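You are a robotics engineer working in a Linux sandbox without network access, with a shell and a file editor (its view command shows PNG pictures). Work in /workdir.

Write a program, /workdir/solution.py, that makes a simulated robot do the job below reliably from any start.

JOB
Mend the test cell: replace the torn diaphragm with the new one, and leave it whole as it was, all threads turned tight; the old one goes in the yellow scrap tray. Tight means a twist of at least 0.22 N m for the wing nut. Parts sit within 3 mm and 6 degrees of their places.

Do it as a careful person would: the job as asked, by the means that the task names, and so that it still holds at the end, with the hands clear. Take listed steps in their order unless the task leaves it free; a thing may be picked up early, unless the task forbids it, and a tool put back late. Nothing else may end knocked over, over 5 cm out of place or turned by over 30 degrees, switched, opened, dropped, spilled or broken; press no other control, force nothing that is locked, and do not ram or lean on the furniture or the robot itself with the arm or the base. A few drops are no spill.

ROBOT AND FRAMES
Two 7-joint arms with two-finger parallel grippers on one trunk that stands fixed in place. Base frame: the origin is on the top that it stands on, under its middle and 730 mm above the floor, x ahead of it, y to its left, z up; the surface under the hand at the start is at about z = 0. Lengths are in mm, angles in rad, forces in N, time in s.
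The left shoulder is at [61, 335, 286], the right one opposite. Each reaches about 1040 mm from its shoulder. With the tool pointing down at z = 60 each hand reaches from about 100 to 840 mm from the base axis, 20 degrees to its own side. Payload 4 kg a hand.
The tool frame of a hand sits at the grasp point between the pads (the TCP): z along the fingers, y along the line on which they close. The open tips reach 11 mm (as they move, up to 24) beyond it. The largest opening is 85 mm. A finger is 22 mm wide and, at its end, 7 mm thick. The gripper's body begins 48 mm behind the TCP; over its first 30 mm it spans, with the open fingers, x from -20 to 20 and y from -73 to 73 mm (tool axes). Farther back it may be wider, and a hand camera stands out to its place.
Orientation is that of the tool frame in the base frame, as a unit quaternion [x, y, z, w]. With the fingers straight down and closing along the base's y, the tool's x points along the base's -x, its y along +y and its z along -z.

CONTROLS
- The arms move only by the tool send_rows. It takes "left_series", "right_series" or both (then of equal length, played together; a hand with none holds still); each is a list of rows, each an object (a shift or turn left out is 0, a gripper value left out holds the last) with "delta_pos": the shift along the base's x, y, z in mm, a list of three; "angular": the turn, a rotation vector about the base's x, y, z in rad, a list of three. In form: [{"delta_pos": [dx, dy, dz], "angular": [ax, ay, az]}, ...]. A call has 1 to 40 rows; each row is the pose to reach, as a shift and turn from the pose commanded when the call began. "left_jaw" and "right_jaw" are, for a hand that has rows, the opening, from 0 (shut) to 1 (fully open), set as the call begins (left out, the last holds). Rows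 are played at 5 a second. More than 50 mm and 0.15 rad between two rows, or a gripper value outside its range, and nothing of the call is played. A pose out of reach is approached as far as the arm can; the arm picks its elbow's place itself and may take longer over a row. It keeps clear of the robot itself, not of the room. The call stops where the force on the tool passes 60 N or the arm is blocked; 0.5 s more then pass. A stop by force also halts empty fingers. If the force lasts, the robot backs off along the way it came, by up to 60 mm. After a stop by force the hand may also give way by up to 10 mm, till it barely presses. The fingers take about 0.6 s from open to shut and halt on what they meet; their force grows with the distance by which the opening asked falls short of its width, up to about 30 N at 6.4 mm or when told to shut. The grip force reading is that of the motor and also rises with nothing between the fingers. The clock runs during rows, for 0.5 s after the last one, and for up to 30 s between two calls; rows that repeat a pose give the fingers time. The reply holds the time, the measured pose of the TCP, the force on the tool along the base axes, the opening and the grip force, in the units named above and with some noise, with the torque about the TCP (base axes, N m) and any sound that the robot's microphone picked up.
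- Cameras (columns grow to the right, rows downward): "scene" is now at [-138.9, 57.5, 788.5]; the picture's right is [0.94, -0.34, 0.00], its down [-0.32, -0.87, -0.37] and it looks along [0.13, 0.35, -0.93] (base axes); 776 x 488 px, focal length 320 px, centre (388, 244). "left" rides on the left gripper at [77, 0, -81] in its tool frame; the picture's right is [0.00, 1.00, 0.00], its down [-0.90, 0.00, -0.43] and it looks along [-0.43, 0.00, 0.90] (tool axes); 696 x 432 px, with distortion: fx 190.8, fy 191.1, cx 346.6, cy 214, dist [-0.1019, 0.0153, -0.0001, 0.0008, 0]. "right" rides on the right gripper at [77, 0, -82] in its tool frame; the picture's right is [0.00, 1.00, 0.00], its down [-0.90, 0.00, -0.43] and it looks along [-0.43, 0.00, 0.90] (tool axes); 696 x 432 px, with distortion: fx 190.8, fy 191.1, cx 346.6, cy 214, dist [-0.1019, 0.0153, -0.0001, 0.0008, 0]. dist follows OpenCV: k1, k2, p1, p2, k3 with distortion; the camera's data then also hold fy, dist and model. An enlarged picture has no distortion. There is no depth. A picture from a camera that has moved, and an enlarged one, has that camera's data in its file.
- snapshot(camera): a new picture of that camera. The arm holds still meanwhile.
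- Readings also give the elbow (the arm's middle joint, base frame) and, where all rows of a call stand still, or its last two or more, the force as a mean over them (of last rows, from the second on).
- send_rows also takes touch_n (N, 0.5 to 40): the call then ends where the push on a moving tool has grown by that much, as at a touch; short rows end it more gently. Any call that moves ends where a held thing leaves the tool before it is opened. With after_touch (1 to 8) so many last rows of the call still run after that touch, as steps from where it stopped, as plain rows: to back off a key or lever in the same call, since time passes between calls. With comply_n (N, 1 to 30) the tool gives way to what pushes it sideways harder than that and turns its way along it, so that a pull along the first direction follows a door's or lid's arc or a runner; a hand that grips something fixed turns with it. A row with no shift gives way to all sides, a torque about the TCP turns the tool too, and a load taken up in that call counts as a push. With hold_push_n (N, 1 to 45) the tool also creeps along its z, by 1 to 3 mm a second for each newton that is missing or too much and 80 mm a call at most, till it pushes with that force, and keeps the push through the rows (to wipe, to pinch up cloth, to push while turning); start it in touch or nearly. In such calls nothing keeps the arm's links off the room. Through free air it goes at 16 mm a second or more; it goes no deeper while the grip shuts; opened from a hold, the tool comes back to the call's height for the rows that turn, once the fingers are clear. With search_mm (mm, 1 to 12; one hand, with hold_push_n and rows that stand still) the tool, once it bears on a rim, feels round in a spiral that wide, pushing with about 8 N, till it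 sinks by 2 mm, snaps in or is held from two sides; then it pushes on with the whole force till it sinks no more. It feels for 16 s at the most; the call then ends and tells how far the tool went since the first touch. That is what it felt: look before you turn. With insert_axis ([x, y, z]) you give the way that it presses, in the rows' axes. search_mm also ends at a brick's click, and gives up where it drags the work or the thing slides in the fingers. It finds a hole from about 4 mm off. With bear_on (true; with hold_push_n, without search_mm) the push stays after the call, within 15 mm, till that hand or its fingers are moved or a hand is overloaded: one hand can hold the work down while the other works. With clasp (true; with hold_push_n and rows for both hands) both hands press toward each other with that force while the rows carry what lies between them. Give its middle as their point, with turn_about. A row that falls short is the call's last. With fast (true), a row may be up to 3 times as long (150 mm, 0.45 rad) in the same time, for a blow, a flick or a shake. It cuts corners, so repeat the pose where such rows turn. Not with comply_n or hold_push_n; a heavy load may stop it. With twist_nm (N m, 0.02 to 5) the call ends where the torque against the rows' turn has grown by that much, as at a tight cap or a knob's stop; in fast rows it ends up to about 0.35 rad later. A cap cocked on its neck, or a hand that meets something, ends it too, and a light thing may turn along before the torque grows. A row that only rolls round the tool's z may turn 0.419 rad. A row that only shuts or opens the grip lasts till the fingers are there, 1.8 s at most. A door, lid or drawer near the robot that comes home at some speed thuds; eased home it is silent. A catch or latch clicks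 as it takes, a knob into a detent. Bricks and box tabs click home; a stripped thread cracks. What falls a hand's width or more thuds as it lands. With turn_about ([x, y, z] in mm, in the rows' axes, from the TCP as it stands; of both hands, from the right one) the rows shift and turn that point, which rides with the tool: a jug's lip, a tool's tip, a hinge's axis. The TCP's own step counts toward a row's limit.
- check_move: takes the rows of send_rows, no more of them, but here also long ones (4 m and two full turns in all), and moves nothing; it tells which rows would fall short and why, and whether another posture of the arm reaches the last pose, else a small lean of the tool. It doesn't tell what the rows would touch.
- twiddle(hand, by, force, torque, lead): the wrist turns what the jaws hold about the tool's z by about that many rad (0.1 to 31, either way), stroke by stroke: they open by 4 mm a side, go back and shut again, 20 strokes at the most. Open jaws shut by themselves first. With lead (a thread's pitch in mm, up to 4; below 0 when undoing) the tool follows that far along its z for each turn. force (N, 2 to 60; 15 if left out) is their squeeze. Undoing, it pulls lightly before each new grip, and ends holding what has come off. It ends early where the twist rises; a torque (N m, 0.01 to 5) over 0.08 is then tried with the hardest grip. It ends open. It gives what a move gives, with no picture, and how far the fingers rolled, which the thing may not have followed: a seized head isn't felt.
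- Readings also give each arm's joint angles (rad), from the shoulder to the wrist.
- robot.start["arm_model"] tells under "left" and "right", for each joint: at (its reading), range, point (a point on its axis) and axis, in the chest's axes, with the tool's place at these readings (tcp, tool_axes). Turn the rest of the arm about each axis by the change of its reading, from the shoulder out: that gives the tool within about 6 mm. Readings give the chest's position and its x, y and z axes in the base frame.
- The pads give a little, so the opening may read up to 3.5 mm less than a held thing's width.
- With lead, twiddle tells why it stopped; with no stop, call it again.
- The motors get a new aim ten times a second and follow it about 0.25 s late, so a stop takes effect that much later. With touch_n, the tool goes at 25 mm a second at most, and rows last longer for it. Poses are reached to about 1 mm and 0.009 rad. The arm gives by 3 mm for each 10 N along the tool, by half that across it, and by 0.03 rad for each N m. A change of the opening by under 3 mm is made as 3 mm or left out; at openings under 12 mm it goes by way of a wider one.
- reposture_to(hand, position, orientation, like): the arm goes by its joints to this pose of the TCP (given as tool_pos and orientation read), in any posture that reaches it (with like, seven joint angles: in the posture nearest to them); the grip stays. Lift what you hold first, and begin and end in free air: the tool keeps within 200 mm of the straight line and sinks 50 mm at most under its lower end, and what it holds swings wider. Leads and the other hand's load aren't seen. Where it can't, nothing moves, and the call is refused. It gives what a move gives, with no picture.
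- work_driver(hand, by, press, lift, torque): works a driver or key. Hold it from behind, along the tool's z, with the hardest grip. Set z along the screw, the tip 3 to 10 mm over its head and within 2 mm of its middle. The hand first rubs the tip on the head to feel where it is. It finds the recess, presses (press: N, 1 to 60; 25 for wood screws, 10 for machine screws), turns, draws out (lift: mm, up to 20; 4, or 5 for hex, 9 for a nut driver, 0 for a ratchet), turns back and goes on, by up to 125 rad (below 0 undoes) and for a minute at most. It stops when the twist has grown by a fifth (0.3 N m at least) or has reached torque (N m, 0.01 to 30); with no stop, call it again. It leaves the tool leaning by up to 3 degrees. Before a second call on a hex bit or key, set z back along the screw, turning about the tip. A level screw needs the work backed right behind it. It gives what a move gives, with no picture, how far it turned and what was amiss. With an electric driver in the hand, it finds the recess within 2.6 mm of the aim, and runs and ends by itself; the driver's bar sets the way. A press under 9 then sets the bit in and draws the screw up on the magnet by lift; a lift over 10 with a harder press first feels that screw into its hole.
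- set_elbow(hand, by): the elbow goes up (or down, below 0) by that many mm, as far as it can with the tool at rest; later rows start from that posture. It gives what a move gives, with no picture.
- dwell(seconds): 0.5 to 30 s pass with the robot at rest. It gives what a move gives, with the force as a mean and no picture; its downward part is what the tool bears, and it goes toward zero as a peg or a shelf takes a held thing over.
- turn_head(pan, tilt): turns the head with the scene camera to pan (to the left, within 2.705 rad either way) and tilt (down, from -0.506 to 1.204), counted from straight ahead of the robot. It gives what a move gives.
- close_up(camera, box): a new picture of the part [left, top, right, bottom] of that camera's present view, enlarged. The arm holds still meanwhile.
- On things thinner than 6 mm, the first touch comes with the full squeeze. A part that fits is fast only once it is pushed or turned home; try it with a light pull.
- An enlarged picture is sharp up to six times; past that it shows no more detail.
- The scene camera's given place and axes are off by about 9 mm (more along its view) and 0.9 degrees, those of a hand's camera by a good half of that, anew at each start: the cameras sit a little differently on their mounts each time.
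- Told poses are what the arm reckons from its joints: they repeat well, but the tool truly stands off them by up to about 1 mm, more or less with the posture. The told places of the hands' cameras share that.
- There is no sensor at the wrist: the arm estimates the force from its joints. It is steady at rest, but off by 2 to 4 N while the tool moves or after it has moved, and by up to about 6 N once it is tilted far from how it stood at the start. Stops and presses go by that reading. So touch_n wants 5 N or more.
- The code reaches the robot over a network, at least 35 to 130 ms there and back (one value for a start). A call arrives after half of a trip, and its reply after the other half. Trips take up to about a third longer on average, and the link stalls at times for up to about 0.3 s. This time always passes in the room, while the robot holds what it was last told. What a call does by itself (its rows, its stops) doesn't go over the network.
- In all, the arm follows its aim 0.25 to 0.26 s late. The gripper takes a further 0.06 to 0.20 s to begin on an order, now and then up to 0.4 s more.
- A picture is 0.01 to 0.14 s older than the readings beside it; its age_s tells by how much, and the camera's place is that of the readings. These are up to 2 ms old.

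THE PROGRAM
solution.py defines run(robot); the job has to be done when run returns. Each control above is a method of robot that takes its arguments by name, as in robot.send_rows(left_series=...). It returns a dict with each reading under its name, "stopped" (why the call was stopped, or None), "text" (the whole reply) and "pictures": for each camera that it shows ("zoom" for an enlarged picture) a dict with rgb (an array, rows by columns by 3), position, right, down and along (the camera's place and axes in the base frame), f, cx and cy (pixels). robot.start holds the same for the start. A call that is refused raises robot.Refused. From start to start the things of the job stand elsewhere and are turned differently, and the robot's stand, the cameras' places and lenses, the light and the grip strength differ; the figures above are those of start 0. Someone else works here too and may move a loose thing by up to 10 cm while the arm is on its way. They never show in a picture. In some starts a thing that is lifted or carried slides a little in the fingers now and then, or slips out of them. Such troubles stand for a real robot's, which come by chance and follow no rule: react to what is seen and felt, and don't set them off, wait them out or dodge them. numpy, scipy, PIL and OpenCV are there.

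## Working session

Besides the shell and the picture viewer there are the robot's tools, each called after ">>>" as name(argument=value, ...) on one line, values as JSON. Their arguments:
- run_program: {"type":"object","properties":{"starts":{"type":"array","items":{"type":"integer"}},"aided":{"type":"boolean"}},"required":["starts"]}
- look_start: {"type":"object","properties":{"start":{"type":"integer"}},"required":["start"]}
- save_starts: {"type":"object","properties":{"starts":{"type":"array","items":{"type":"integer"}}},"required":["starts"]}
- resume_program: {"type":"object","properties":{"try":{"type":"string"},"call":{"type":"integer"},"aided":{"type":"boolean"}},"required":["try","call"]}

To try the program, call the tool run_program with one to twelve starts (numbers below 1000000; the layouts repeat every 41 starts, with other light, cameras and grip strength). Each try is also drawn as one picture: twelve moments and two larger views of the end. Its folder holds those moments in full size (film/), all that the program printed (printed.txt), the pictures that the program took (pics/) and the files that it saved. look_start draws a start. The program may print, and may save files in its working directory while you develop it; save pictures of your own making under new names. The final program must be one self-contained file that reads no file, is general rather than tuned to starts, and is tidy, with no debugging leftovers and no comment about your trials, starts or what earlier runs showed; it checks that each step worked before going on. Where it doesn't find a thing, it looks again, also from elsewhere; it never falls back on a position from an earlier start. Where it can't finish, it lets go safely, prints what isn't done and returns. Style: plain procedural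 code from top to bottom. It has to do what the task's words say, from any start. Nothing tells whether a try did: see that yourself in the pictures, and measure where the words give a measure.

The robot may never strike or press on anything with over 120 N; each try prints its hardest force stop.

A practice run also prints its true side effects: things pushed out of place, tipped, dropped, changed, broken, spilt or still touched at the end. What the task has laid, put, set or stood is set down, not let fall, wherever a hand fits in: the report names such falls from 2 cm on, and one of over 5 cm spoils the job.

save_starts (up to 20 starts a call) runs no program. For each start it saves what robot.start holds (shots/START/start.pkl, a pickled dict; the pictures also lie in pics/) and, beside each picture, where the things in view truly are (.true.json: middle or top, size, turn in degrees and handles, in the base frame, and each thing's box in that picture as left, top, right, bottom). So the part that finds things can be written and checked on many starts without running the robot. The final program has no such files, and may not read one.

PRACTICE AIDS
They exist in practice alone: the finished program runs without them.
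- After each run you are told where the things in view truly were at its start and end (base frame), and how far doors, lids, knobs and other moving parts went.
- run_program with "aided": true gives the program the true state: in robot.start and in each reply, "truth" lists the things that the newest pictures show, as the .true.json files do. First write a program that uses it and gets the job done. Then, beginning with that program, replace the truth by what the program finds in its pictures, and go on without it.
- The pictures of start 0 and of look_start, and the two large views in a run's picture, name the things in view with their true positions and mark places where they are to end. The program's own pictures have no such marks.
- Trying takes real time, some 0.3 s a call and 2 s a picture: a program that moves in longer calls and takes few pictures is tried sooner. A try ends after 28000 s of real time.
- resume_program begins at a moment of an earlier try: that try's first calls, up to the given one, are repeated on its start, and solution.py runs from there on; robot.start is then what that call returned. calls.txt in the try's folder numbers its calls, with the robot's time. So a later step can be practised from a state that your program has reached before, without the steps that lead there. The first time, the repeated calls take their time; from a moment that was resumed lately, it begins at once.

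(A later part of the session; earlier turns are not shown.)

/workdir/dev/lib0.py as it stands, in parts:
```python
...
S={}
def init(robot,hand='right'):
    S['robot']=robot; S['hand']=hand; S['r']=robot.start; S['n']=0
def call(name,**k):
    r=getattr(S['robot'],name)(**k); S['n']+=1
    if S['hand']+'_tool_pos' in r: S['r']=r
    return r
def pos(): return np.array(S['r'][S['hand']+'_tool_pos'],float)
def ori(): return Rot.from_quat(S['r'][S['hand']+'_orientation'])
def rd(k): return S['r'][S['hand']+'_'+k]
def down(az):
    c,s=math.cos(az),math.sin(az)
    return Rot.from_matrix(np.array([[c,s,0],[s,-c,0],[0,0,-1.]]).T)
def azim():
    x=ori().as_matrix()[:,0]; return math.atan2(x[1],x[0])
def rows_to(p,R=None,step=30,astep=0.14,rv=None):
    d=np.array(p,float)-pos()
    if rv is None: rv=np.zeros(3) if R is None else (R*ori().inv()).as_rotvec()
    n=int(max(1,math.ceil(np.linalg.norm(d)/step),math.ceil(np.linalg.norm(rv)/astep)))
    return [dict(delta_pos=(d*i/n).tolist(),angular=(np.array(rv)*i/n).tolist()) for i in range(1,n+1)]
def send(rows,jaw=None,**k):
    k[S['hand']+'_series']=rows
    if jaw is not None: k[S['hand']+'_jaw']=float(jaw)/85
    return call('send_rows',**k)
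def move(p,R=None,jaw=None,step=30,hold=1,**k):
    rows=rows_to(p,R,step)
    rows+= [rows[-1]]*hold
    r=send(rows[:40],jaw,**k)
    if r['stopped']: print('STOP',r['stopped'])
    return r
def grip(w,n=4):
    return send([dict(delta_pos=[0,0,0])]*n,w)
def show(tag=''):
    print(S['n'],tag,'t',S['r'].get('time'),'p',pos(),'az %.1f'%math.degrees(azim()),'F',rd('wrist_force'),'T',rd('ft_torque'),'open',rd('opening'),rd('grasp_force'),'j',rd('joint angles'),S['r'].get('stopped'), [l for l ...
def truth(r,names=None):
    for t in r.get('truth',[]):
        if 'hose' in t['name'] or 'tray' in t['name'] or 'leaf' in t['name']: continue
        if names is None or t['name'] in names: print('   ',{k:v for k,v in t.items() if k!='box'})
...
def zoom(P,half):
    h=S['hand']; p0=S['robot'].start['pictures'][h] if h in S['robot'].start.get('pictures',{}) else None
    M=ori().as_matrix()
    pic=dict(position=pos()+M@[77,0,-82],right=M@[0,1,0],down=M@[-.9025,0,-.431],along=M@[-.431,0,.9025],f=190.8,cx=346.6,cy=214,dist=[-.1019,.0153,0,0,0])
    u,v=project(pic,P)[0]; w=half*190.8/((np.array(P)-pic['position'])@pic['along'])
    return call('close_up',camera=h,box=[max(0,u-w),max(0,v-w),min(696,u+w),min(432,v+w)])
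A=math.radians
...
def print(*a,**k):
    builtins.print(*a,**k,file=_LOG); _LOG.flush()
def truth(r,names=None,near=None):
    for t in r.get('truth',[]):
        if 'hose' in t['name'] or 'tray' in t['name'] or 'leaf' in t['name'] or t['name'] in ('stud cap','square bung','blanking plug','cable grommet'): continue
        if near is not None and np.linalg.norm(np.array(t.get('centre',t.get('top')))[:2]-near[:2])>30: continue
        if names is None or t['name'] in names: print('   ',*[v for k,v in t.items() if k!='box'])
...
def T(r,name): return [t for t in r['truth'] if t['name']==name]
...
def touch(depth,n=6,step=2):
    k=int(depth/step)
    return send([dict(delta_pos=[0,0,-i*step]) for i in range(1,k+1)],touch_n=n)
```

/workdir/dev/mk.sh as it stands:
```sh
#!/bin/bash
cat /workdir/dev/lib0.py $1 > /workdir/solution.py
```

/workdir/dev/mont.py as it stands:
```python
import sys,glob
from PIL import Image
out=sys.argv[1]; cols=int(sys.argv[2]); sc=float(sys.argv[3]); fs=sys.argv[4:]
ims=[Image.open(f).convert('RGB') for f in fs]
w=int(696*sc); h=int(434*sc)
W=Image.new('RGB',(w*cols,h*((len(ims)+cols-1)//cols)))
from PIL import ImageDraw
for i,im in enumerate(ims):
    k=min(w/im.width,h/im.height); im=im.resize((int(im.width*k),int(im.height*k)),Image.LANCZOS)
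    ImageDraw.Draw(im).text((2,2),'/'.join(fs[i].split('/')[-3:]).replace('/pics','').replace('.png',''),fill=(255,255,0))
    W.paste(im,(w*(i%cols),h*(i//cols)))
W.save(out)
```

>>> resume_program(try="009_start1", call=82, aided=true)

```text
start 1: the program crashed; ended at 187 s after 5 calls; force stops 0; side effects: none; picture: runs/010_start1/film.png
truly, at the start (base frame, mm): new diaphragm middle [81.0, 86.0, 10.0], turned -63.0 degrees; clamp ring middle [226.0, 226.0, 46.0], turned -135.0 degrees; cell cover middle [226.0, 226.0, 72.0], turned -135.0 degrees; wing nut middle [274.0, 274.0, 75.0], turned -135.0 degrees; wing nut middle [178.0, 178.0, 75.0], turned -135.0 degrees; yellow scrap tray top [392.0, 350.0, 4.0], turned -135.0 degrees; leaflet middle [418.0, 64.0, 133.0], turned -127.0 degrees; scrap tray middle [392.0, 350.0, 14.0], turned -135.0 degrees; air hose middle [459.0, 657.0, 3.0]; air hose middle [530.0, 587.0, 3.0]
truly, at the end (base frame, mm): new diaphragm middle [81.0, 86.0, 10.0], turned -63.0 degrees; clamp ring middle [226.0, 226.0, 46.0], turned -135.0 degrees; piston middle [226.0, 226.0, 52.0], turned -135.0 degrees; spring middle [226.0, 226.0, 60.0], turned -135.0 degrees; spring cap middle [226.0, 226.0, 78.0], turned -135.0 degrees; cell cover middle [40.0, 175.0, 19.0], turned -134.0 degrees; wing nut middle [294.0, 393.0, 8.0], turned 151.0 degrees; wing nut middle [226.0, 383.0, 14.0], turned 135.0 degrees; torn diaphragm middle [226.0, 226.0, 45.0], turned -135.0 degrees; yellow scrap tray top [392.0, 350.0, 4.0], turned -135.0 degrees; scrap tray middle [392.0, 350.0, 14.0], turned -135.0 degrees; leaflet middle [418.0, 64.0, 133.0], turned -127.0 degrees; air hose middle [459.0, 657.0, 3.0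]; air hose middle [530.0, 587.0, 3.0]; stud cap middle [-102.0, -42.0, 12.0], turned -133.0 degrees
Traceback (most recent call last):
  File "solution.py", line 98, in run
    r=zoom(c+[0,0,zc],40); print(name,'hover',r['taken'])
                                              ~^^^^^^^^^
KeyError: 'taken'
```

```bash
cd /workdir; for d in $(ls -d runs/* | tail -1); do echo $d; grep -v "^left_\|^chest\|^head" $d/log.txt | cut -c1-150; ls $d/pics/*.png | xargs -n1 basename | tr '\n' ' '; done
```

```text
runs/010_start1
108_zoom.png 113_zoom.png 
```

```bash
cd /workdir; sed -i "s/; print(name,'hover',r\['taken'\])//" dev/e5.py; dev/mk.sh dev/e5.py
```

```text
(no output)
```

>>> resume_program(try="009_start1", call=82, aided=true)

```text
start 1: the program ran to its end; ended at 382 s after 203 calls; force stops 0; side effects: none; picture: runs/011_start1/film.png
truly, at the start (base frame, mm): new diaphragm middle [81.0, 86.0, 10.0], turned -63.0 degrees; clamp ring middle [226.0, 226.0, 46.0], turned -135.0 degrees; cell cover middle [226.0, 226.0, 72.0], turned -135.0 degrees; wing nut middle [274.0, 274.0, 75.0], turned -135.0 degrees; wing nut middle [178.0, 178.0, 75.0], turned -135.0 degrees; yellow scrap tray top [392.0, 350.0, 4.0], turned -135.0 degrees; leaflet middle [418.0, 64.0, 133.0], turned -127.0 degrees; scrap tray middle [392.0, 350.0, 14.0], turned -135.0 degrees; air hose middle [459.0, 657.0, 3.0]; air hose middle [530.0, 587.0, 3.0]
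truly, at the end (base frame, mm): new diaphragm middle [81.0, 86.0, 10.0], turned -63.0 degrees; clamp ring middle [159.0, 277.0, 7.0], turned -116.0 degrees; piston middle [376.0, 235.0, 14.0], turned -135.0 degrees; spring middle [428.0, 251.0, 15.0], turned -143.0 degrees; spring cap middle [212.0, 333.0, 8.0], turned -135.0 degrees; cell cover middle [40.0, 175.0, 19.0], turned -134.0 degrees; wing nut middle [294.0, 393.0, 8.0], turned 151.0 degrees; wing nut middle [226.0, 383.0, 14.0], turned 135.0 degrees; torn diaphragm middle [137.0, 117.0, 10.0], turned -134.0 degrees; yellow scrap tray top [392.0, 350.0, 4.0], turned -135.0 degrees; leaflet middle [425.0, 53.0, 133.0], turned -130.0 degrees; scrap tray middle [392.0, 350.0, 14.0], turned -135.0 degrees; air hose middle [459.0, 657.0, 3.0]; air hose middle [530.0, 587.0, 3.0]
```

```bash
cd /workdir; for d in $(ls -d runs/* | tail -1); do echo $d; grep -v "^left_\|^chest\|^head" $d/log.txt | cut -c1-130; ls $d/pics/*.png | xargs -n1 basename | tr '\n' ' '; python3 dev/mont.py pics/m.png 4 0.68 $(ls $d/pics/*zoom.png | tail -n 22); done
```

```text
runs/011_start1
9 grip spring cap t 191.3 p [226.3 226.1 100.2] az 44.9 F [-2.0, 0.4, 0.6] T [-0.08, -0.19, 0.28] o 31.9 34.5  
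10 lifted t 192.3 p [226.  226.3 159.5] az 44.9 F [-1.1, 0.3, -0.1] T [0.05, -0.16, -0.04] o 31.9 35.0  
    spring cap [226.0, 227.0, 137.0] [32.0, 32.0, 16.0] -135.0 0 [129.0, 145.0]
18 down t 199.6 p [211.8 333.   30.3] az 45.0 F [-0.8, 0.6, 2.0] T [0.03, 0.04, 0.09] o 31.9 35.4 stopped in row 5 (right hand): t
    spring cap [212.0, 333.0, 8.0] [32.0, 32.0, 16.0] -135.0 0 [0.0, 16.0]
34 grip spring t 212.3 p [226.3 226.1  80.7] az 45.4 F [-0.5, -0.8, 1.3] T [0.11, 0.27, 0.08] o 31.9 34.6  
35 lifted t 213.3 p [226.6 226.3 140.5] az 45.4 F [-1.2, -0.5, 0.0] T [0.18, -0.11, 0.12] o 31.9 34.7  
    spring [226.0, 226.0, 120.0] [32.0, 32.0, 30.0] -135.0 0 [105.0, 135.0]
43 down t 221.0 p [428.  251.1  35.6] az 44.9 F [-1.7, 0.5, 1.5] T [-0.13, 0.01, 0.11] o 31.7 34.8 stopped in row 5 (right hand): 
    spring [428.0, 251.0, 15.0] [32.0, 32.0, 30.0] -143.0 0 [0.0, 30.0]
61 grip piston t 237.4 p [226.5 226.5  78.5] az 44.9 F [-0.7, -0.3, 1.6] T [0.13, 0.08, 0.25] o 22.0 34.7  
62 lifted t 238.5 p [225.9 226.3 139. ] az 44.9 F [0.6, 0.0, -0.8] T [-0.03, 0.17, 0.03] o 22.0 34.6  
    piston [226.0, 226.0, 113.0] [38.0, 38.0, 27.0] -135.0 0 [100.0, 127.0]
70 down t 246.1 p [374.7 233.4  39.4] az 45.0 F [0.0, -0.7, 1.4] T [0.07, 0.19, 0.19] o 22.0 35.0 stopped in row 5 (right hand): t
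    piston [374.0, 233.0, 14.0] [38.0, 38.0, 27.0] -135.0 0 [0.0, 27.0]
87 grip clamp ring t 260.5 p [226.4 226.3  65. ] az 45.0 F [0.2, -0.4, 0.6] T [-0.05, 0.17, 0.11] o 56.1 34.5  
88 lifted t 261.8 p [226.1 226.3 125.3] az 45.0 F [-1.2, -1.6, -2.2] T [0.12, -0.1, -0.1] o 55.7 34.3  
    clamp ring [226.0, 226.0, 104.0] [56.0, 56.0, 14.0] -130.0 0 [97.0, 111.0]
96 down t 267.8 p [168.4 272.2 135.9] az 45.0 F [-1.1, -0.9, -0.1] T [0.0, -0.06, 0.18] o 55.7 33.9  
    clamp ring [159.0, 277.0, 7.0] [56.0, 56.0, 14.0] -116.0 0 [0.0, 14.0]
114 grip torn diaphragm t 281.5 p [225.7 226.3  66.7] az 44.9 F [-0.1, -0.7, 1.3] T [0.27, 0.1, 0.09] o 11.7 34.8  
115 lifted t 282.8 p [226.7 225.6 127.2] az 44.9 F [-0.4, -0.7, 0.3] T [-0.03, 0.1, 0.05] o 11.7 34.8  
    torn diaphragm [227.0, 226.0, 106.0] [55.0, 55.0, 19.0] -135.0 0 [97.0, 116.0]
121 down t 288.9 p [137.2 117.   30.5] az 44.8 F [-1.7, 0.0, 2.3] T [-0.16, 0.1, 0.19] o 11.7 34.6 stopped in row 5 (right hand): 
    torn diaphragm [137.0, 117.0, 10.0] [55.0, 55.0, 19.0] -134.0 0 [0.0, 19.0]
143 body top shut t 309.7 p [259.  258.5  65.9] az 44.8 F [0.1, -0.5, 2.7] T [-0.08, 0.16, 0.25] o 0.0 25.8 stopped in row 18 (rig
150 recess shut t 319.9 p [226.1 226.8  60.3] az 44.8 F [-1.5, -1.0, 2.7] T [0.09, -0.23, 0.15] o 0.0 25.3 stopped in row 23 (righ
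160 table 0 t 332.2 p [330. 190.  24.] az 134.7 F [-0.2, -0.3, 2.4] T [0.07, 0.23, 0.21] o 0.0 26.0 stopped in row 8 (right hand):
168 table 20 t 340.8 p [329.5 190.4  24.3] az 134.7 F [-0.3, -1.6, 2.7] T [0.12, 0.12, 0.05] o 20.0 0.6 stopped in row 10 (right h
176 table 40 t 349.6 p [330.7 190.2  22.6] az 135.2 F [0.1, -0.2, 2.4] T [-0.09, 0.24, 0.0] o 40.0 0.0 stopped in row 12 (right ha
184 table 56 t 359.1 p [330.1 189.9  19.9] az 135.0 F [-1.9, -0.2, 2.6] T [-0.09, -0.08, 0.09] o 56.1 0.0 stopped in row 14 (right
192 table 72 t 369.0 p [331.3 190.3  19.3] az 134.8 F [0.0, -0.9, 1.0] T [0.08, 0.16, 0.08] o 71.9 0.1 stopped in row 16 (right ha
200 table 85 t 377.1 p [331.7 191.5  30.1] az 134.5 F [-0.7, 0.6, 2.2] T [0.01, 0.18, 0.19] o 85.1 0.6 stopped in row 8 (right han
109_zoom.png 114_zoom.png 121_zoom.png 134_zoom.png 138_zoom.png 143_zoom.png 148_zoom.png 161_zoom.png 165_zoom.png 170_zoom.png 177_zoom.png 190_zoom.png 194_zoom.png 199_zoom.png 204_zoom.png 217_zoom.png 221_zoom.png 226_zoom.png 233_zoom.png 244_zoom.png 248_zoom.png 253_zoom.png 257_zoom.png 
```

View /workdir/pics/m.png

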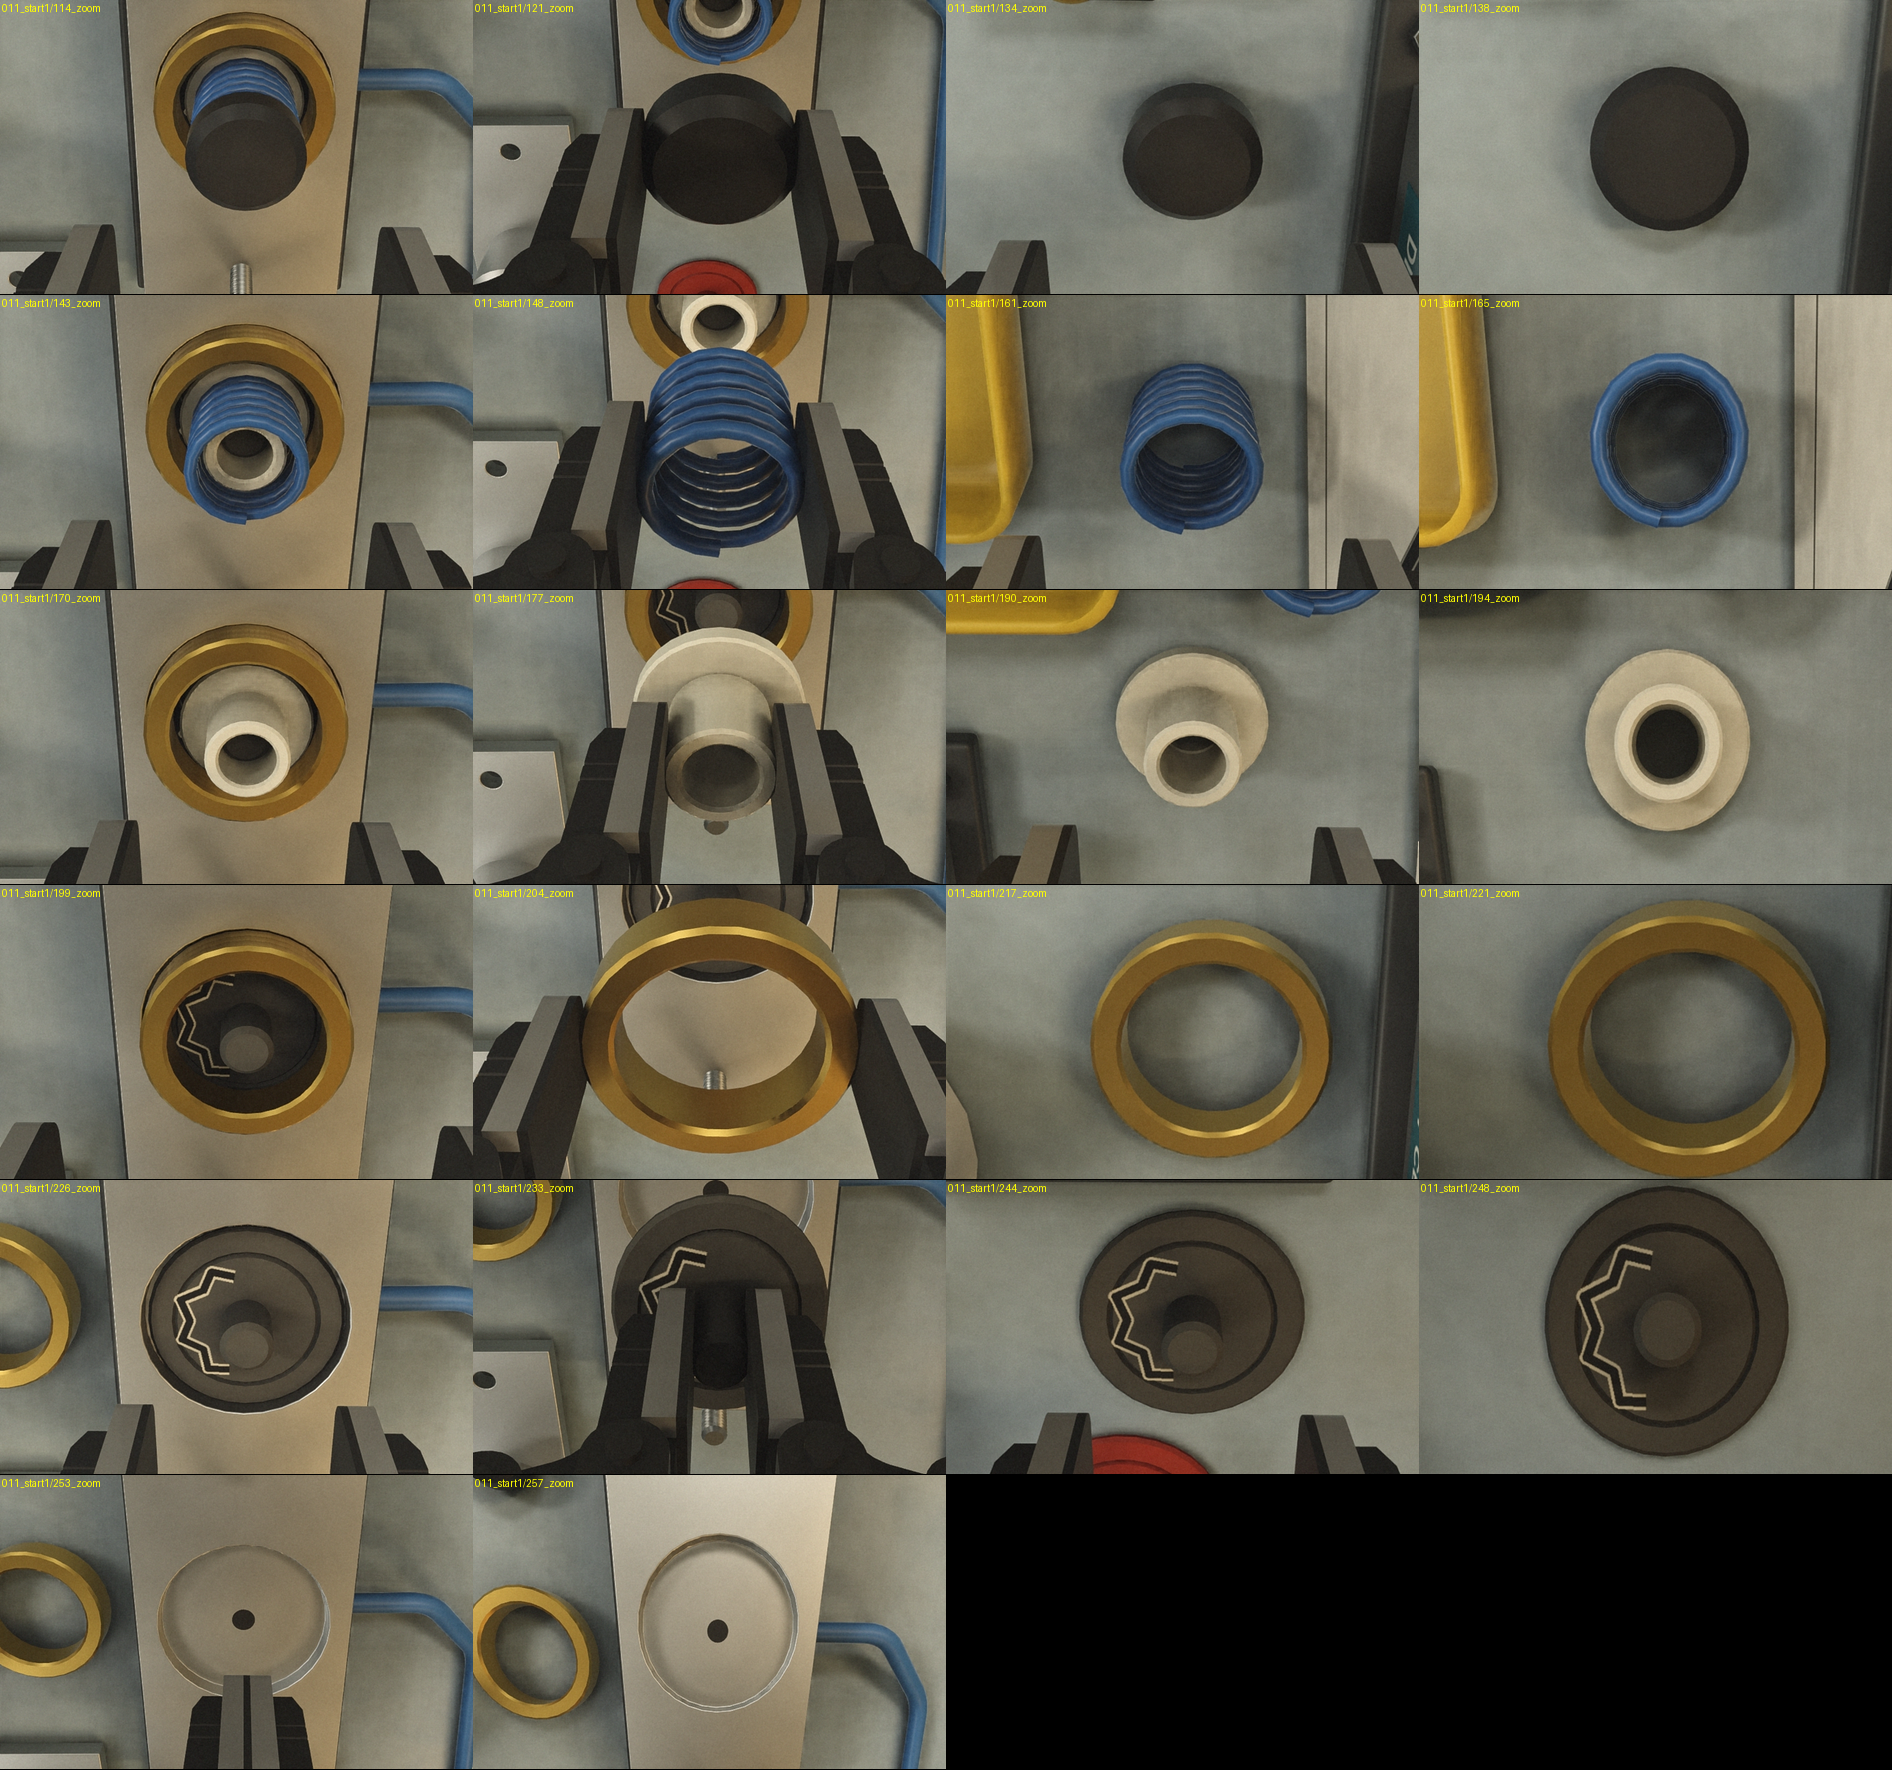

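```bash
cd /workdir; cat > dev/e6.py <<'E'
import time
def chk(poses,az0=None):
    rows=[]; p0=pos(); R0=ori()
    for p,R in poses:
        rows.append(dict(delta_pos=(np.array(p,float)-p0).tolist(),angular=(R*R0.inv()).as_rotvec().tolist()))
    t=time.time()
    try: r=call('check_move',right_series=rows)
    except S['robot'].Refused as e: return {'text':'REFUSED '+str(e)}
    r['dt']=time.time()-t
    return r
def run(robot):
    init(robot)
    c=np.array(T(robot.start,'cell cover')[0]['centre'])*[1,1,0]
    nd=np.array(T(robot.start,'new diaphragm')[0]['centre'])*[1,1,0]
    move(pos()+[0,0,350-pos()[2]],hold=0)
    S['hand']='left'
    move(pos()+[0,0,400-pos()[2]],hold=0)
    move([250,800,400],hold=0,step=48); move([-50,880,400],hold=0,step=48); show()
    S['hand']='right'
    move([*(c[:2]+[60,0]),340],down(A(90)),hold=0,step=45); show()
    move([*(c[:2]+[30,-30]),200],down(A(45)),hold=0,step=45,jaw=50); show()
    call('snapshot',camera='scene')
    r=chk([(c+[0,0,150],down(A(45))),([157,281,140],down(A(45))),([157,281,30],down(A(45))),([262,417,30],down(A(45))),([60,60,30],down(A(45)))]); print(r)
    for name,p in (('nut+',c+68*U+[0,0,99]),('nut-',c-68*U+[0,0,99]),('c',c+[0,0,65]),('nd',nd+[0,0,31])):
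        for az in range(-90,240,30):
            r=chk([(p*[1,1,0]+[0,0,150],down(A(az))),(p,down(A(az)))]); print(name,az,r['text'].replace('\n',' | '),round(r.get('dt',0),1))
E
dev/mk.sh dev/e6.py
```

```text
(no output)
```

>>> run_program(starts=[0,23], aided=true)

```text
start 0: the program ran to its end; ended at 16 s after 52 calls; force stops 0; side effects: none; picture: runs/012_start0/film.png
truly, at the start (base frame, mm): new diaphragm middle [5.0, 247.0, 10.0], turned 50.0 degrees; clamp ring middle [85.0, 156.0, 46.0], turned -135.0 degrees; cell cover middle [85.0, 156.0, 72.0], turned -135.0 degrees; wing nut middle [133.0, 204.0, 75.0], turned -135.0 degrees; wing nut middle [37.0, 107.0, 75.0], turned -135.0 degrees; yellow scrap tray top [251.0, 279.0, 4.0], turned -135.0 degrees; leaflet middle [270.0, -27.0, 133.0], turned -131.0 degrees; air hose middle [388.0, 516.0, 3.0]; hose plug middle [471.0, 567.0, 8.0], turned -32.0 degrees; hose plug middle [440.0, 598.0, 8.0], turned 103.0 degrees; air hose middle [318.0, 586.0, 3.0]; hose plug middle [400.0, 638.0, 8.0], turned -19.0 degrees; hose plug middle [369.0, 669.0, 8.0], turned 122.0 degrees; scrap tray middle [251.0, 279.0, 14.0], turned -135.0 degrees
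truly, at the end (base frame, mm): new diaphragm middle [5.0, 247.0, 10.0], turned 50.0 degrees; cell cover middle [85.0, 156.0, 72.0], turned -135.0 degrees; wing nut middle [133.0, 204.0, 75.0], turned -135.0 degrees; wing nut middle [37.0, 107.0, 75.0], turned -135.0 degrees; yellow scrap tray top [251.0, 279.0, 4.0], turned -135.0 degrees; leaflet middle [270.0, -27.0, 133.0], turned -131.0 degrees; scrap tray middle [251.0, 279.0, 14.0], turned -135.0 degrees

start 23: the program ran to its end; ended at 18 s after 52 calls; force stops 0; side effects: none; picture: runs/012_start23/film.png
truly, at the start (base frame, mm): new diaphragm middle [89.0, 58.0, 10.0], turned 39.0 degrees; clamp ring middle [156.0, 226.0, 46.0], turned -135.0 degrees; cell cover middle [156.0, 226.0, 72.0], turned -135.0 degrees; wing nut middle [204.0, 274.0, 75.0], turned -135.0 degrees; wing nut middle [107.0, 178.0, 75.0], turned -135.0 degrees; yellow scrap tray top [322.0, 350.0, 4.0], turned -135.0 degrees; leaflet middle [392.0, 83.0, 133.0], turned -122.0 degrees; air hose middle [459.0, 587.0, 3.0]; air hose middle [388.0, 657.0, 3.0]; scrap tray middle [322.0, 350.0, 14.0], turned -135.0 degrees; hose plug middle [511.0, 669.0, 8.0], turned 103.0 degrees; hose plug middle [471.0, 708.0, 8.0], turned -19.0 degrees; hose plug middle [542.0, 638.0, 8.0], turned -32.0 degrees; hose plug middle [440.0, 740.0, 8.0], turned 122.0 degrees
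truly, at the end (base frame, mm): new diaphragm middle [89.0, 58.0, 10.0], turned 39.0 degrees; cell cover middle [156.0, 226.0, 72.0], turned -135.0 degrees; wing nut middle [204.0, 274.0, 75.0], turned -135.0 degrees; wing nut middle [107.0, 178.0, 75.0], turned -135.0 degrees; yellow scrap tray top [322.0, 350.0, 4.0], turned -135.0 degrees; leaflet middle [392.0, 83.0, 133.0], turned -122.0 degrees; scrap tray middle [322.0, 350.0, 14.0], turned -135.0 degrees
```

```bash
cd /workdir; for d in $(ls -d runs/* | tail -2 | head -1); do echo $d; head -12 $d/log.txt | cut -c1-1200;  done
```

```text
runs/012_start0
4  t 7.6 p [-50.4 879.7 399.3] az -180.0 F [1.6, -0.6, 0.5] T [0.23, 0.2, -0.01] open 85.2 0.0 j [-1.539, 0.705, 0.757, 0.621, -0.496, 1.925, -1.162] None ["left joints allow a turn about the tool's z of: [4.363, -1.92]"]
5  t 10.6 p [145.4 155.7 340. ] az 90.0 F [-0.3, -0.2, -0.7] T [0.05, -0.01, 0.13] open 85.2 0.1 j [1.52, 0.44, 0.213, 1.19, -0.091, 1.522, 0.248] None ["right joints allow a turn about the tool's z of: [3.665, -3.665]"]
6  t 12.4 p [114.9 126.1 199.6] az 44.9 F [0.2, 0.6, -0.5] T [0.0, 0.01, 0.21] open 50.5 0.0 j [1.698, 0.469, 0.365, 1.634, -0.178, 1.075, -0.501] None ["right joints allow a turn about the tool's z of: [2.967, -4.712]"]
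{'stopped': None, 'text': 'right hand would fall short: row 2, 3, 4, 5 (row 2: the arm would meet the other arm; short by 65.0 mm and 0.0 rad; another posture of the arm reaches the last pose)', 'right hand would fall short': 'row 2, 3, 4, 5 (row 2: the arm would meet the other arm; short by 65.0 mm and 0.0 rad; another posture of the arm reaches the last pose)', 'truth': [{'name': 'new diaphragm', 'centre': [5.0, 247.0, 10.0], 'size': [55.0, 55.0, 19.0], 'yaw': 50.0, 'tilt': 0, 'foot_top_z': [0.0, 19.0]}, {'name': 'clamp ring', 'centre': [85.0, 156.0, 46.0], 'size': [56.0, 56.0, 14.0], 'yaw': -135.0, 'tilt': 0, 'foot_top_z': [39.0, 53.0]}, {'name': 'cell cover', 'centre': [85.0, 156.0, 72.0], 'size': [166.0, 58.0, 38.0], 'yaw': -135.0, 'tilt': 0, 'foot_top_z': [53.0, 91.0]}, {'name': 'wing nut', 'centre': [133.0, 204.0, 75.0], 'size': [38.0, 19.0, 28.0], 'yaw': -135.0, 'tilt': 0, 'foot_top_z': [61.0, 89.0]}, {'name': 'wing nut', 'centre': [37.0, 107.0, 75.0], 'size': [38.0, 19.0, 28.0], 'yaw': -135.0, 'tilt': 0, 'foot_top_z': [61.0, 89.0]}, {'name': 'yellow scrap tray', 'top': [251.0, 279.0, 4.0], 'size': [124.0, 104.0], 'yaw': -135.0}, {'name': 'leaflet', 'centre': [270.0, -27.0,
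nut+ -90 every row is in reach 0.3
nut+ -60 every row is in reach 0.3
nut+ -30 every row is in reach 0.3
nut+ 0 every row is in reach 0.3
nut+ 30 every row is in reach 0.3
nut+ 60 every row is in reach 0.2
nut+ 90 every row is in reach 0.2
nut+ 120 right hand would fall short: row 1, 2 (row 1: the arm would meet the other arm; short by 14.0 mm and 0.192 rad; no clear posture reaches the last pose from here; it does with the tool turned by [0.07, 0.244, 0.0] rad about the base axes) 0.6
```

```bash
cd /workdir; cat > dev/sumchk.py <<'E'
import sys,re
for f in sys.argv[1:]:
    print(f); cur=None
    for l in open(f):
        m=re.match(r'(\S+) (-?\d+) (every row|right hand would|REFUSED)(.*)',l)
        if not m: continue
        if m[1]!=cur: cur=m[1]; print('\n  ',cur,end=': ')
        if m[3]=='every row': print(m[2]+':ok',end=' ')
        else:
            k=re.search(r'row (\d): (.*?); short by ([\d.]+) mm and ([\d.]+)',l)
            print(f"{m[2]}:r{k[1]}[{k[2].replace('the arm would meet ','')[:14]},{float(k[3]):.0f},{float(k[4]):.2f}]" if k else l[:80],end=' ')
    print()
E
python3 dev/sumchk.py runs/012*/log.txt; grep "^nd" runs/012_start0/log.txt | head -6 | cut -c1-330;  python3 dev/mont.py pics/m.png 2 1 $(ls runs/012*/pics/*_scene.png | grep -v 000_)
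```

```text
runs/012_start0/log.txt

   nut+: -90:ok -60:ok -30:ok 0:ok 30:ok 60:ok 90:ok 120:r1[the other arm,14,0.19] 150:ok 180:ok 210:ok 
   nut-: -90:ok -60:ok -30:ok 0:ok 30:ok 60:ok 90:ok 120:ok 150:ok 180:ok 210:ok 
   c: -90:ok -60:ok -30:ok 0:ok 30:ok 60:ok 90:ok 120:ok 150:ok 180:ok 210:ok 
   nd: -90:r1[the other arm,33,0.45] -60:r1[the robot's bo,47,0.51] -30:r1[the other arm,47,0.37] 0:r1[the other arm,32,0.14] 30:r1[the other arm,60,0.10] 60:r1[the other arm,69,0.10] 90:r1[the other arm,88,0.40] 120:r1[the other arm,94,0.72] 150:r1[the other arm,94,0.99] 180:r1[the other arm,89,1.24] 210:r1[the other arm,47,0.79] 
runs/012_start23/log.txt

   nut+: -90:ok -60:ok -30:ok 0:ok 30:ok 60:ok 90:ok 120:ok 150:r1[the other arm,12,0.24] 180:r1[the other arm,30,0.75] 210:ok 
   nut-: -90:ok -60:ok -30:ok 0:ok 30:ok 60:ok 90:ok 120:ok 150:ok 180:ok 210:ok 
   c: -90:ok -60:ok -30:ok 0:ok 30:ok 60:ok 90:ok 120:r1[the other arm,11,0.21] 150:r1[the other arm,22,0.61] 180:r1[the other arm,25,0.87] 210:ok 
   nd: -90:ok -60:ok -30:ok 0:ok 30:ok 60:ok 90:ok 120:ok 150:ok 180:ok 210:r2[the robot's bo,11,0.00] 
nd -90 right hand would fall short: row 1, 2 (row 1: the arm would meet the other arm; short by 33.0 mm and 0.454 rad; no clear posture reaches the last pose from here; it does with the tool turned by [0.0, -0.262, 0.0] rad about the base axes) 0.7
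nd -60 right hand would fall short: row 1, 2 (row 1: the arm would meet the robot's body; short by 47.0 mm and 0.506 rad; no clear posture reaches the last pose from here; it does with the tool turned by [0.14, -0.227, 0.0] rad about the base axes) 0.7
nd -30 right hand would fall short: row 1, 2 (row 1: the arm would meet the other arm; short by 47.0 mm and 0.367 rad; no clear posture reaches the last pose from here; it does with the tool turned by [0.227, -0.122, 0.0] rad about the base axes) 0.6
nd 0 right hand would fall short: row 1, 2 (row 1: the arm would meet the other arm; short by 32.0 mm and 0.14 rad; no clear posture reaches the last pose from here; it does with the tool turned by [0.262, 0.0, 0.0] rad about the base axes) 0.4
nd 30 right hand would fall short: row 1, 2 (row 1: the arm would meet the other arm; short by 60.0 mm and 0.105 rad; no clear posture reaches the last pose from here; it does with the tool turned by [0.244, -0.07, 0.0] rad about the base axes) 0.4
nd 60 right hand would fall short: row 1, 2 (row 1: the arm would meet the other arm; short by 69.0 mm and 0.105 rad; no clear posture reaches the last pose from here; it does with the tool turned by [0.506, 0.14, 0.0] rad about the base axes) 0.4
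```

View /workdir/pics/m.png

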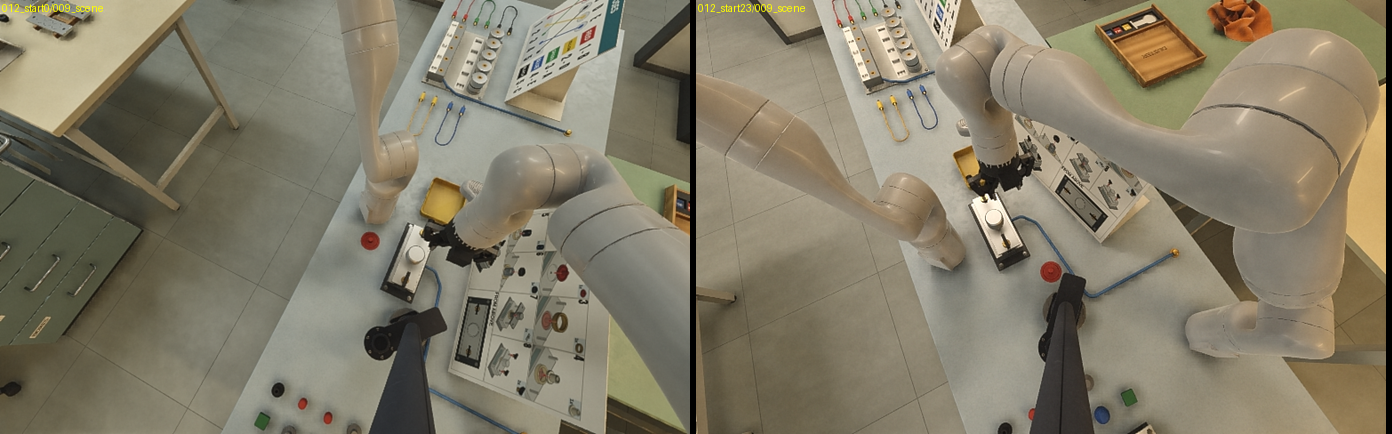

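```bash
cd /workdir; cat > dev/e7.py <<'E'
def dump(r,tag):
    pickle.dump({k:r[k] for k in r if k in('pictures','truth')}|{'tool':(pos(),ori().as_matrix(),rd('opening'))},open(f'{tag}.pkl','wb'))
def run(robot):
    init(robot)
    t=T(robot.start,'cell cover')[0]
    c=np.array(t['centre'])*[1,1,0]; a=A(45 if t['yaw']==-135 else -45)
    u=np.array([math.cos(a),math.sin(a),0])
    move(pos()+[0,0,350-pos()[2]],hold=0)
    S['hand']='left'
    move(pos()+[0,0,400-pos()[2]],hold=0)
    b=np.array([60,330,0]); d=c-b; e=math.atan2(d[1],d[0])+A(120)
    h=pos()-b; e0=math.atan2(h[1],h[0]); p0=pos()
    n=int((e-e0)/0.08)+1; r0=np.hypot(*h[:2])
    rows=[dict(delta_pos=(b+[(r0+(500-r0)*i/n)*math.cos(e0+(e-e0)*i/n),(r0+(500-r0)*i/n)*math.sin(e0+(e-e0)*i/n),400]-p0).tolist(),angular=[0,0,(e-e0)*i/n]) for i in range(1,n+1)]
    try: send(rows)
    except robot.Refused as x: print(x)
    show()
    S['hand']='right'
    def sweep(p,az):
        cur=azim()
        if cur<a-A(100): cur+=2*np.pi
        if a<0 and cur>A(170): cur=cur-2*np.pi if rd('joint angles')[6]<0 else cur
        return send(rows_to(p,rv=[0,0,az-cur],step=45)[:40])
    show()
    sweep([*c[:2],350],a); show()
    for i,(p,az) in enumerate([(c+60*u+240*Z,a),(c-60*u+240*Z,a),(c-20*u+150*Z,a),(c+150*Z,a-A(70)),(c+150*Z,a-A(135))]):
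        move(p,down(az),hold=1,step=45); show()
        if i<2: dump(call('snapshot',camera='right'),f'over{i}')
        dump(zoom(c+40*Z,115),f'cal{i}')
    move(c+150*Z,down(a),hold=0)
    for k in range(5):
        r=call('snapshot',camera='right'); 
        if not T(r,'new diaphragm'): break
        t=T(r,'new diaphragm')[0]; truth(r,['new diaphragm']); p=np.array(t['centre'])*[1,1,0]
        move(p+130*Z,down(a),jaw=35,hold=0,step=45); move(p+80*Z,hold=0)
        if np.linalg.norm(pos()-p-80*Z)>3: print('unreachable'); break
        r=zoom(p+10*Z,45); truth(r,['new diaphragm'])
        if k==0: dump(r,'nd_hover')
        if not T(r,'new diaphragm'): continue
        t=T(r,'new diaphragm')[0]; 
        if np.linalg.norm(np.array(t['centre'])[:2]-p[:2])>3 or t['tilt']>5: print('MOVED'); move(pos()+70*Z,hold=0); continue
        move(p+31*Z,hold=0); grip(0,2)
        for q in (p+60*Z,p+150*Z,c+150*Z,p+150*Z,p+60*Z,p+36*Z):
            r=move(q,hold=0,step=45)
            print('  ',S['n'],pos(),rd('opening'),[(np.array(t['centre'])-pos(),t['yaw'],t['tilt']) for t in T(r,'new diaphragm')],r['stopped'] or '',[l for l in r['text'].split('\n') if not l.startswith(('left_','right','chest','head','time'))] or '')
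            if rd('opening')<3: break
            if k==0 and q[2]==150 and q[0]==c[0]: dump(zoom(pos()-20*Z,36),'nd_hand')
        else: touch(10)
        grip(35,2); move([*pos()[:2],150],hold=0,step=45)
    print(r.keys())
E
dev/mk.sh dev/e7.py
```

```text
(no output)
```

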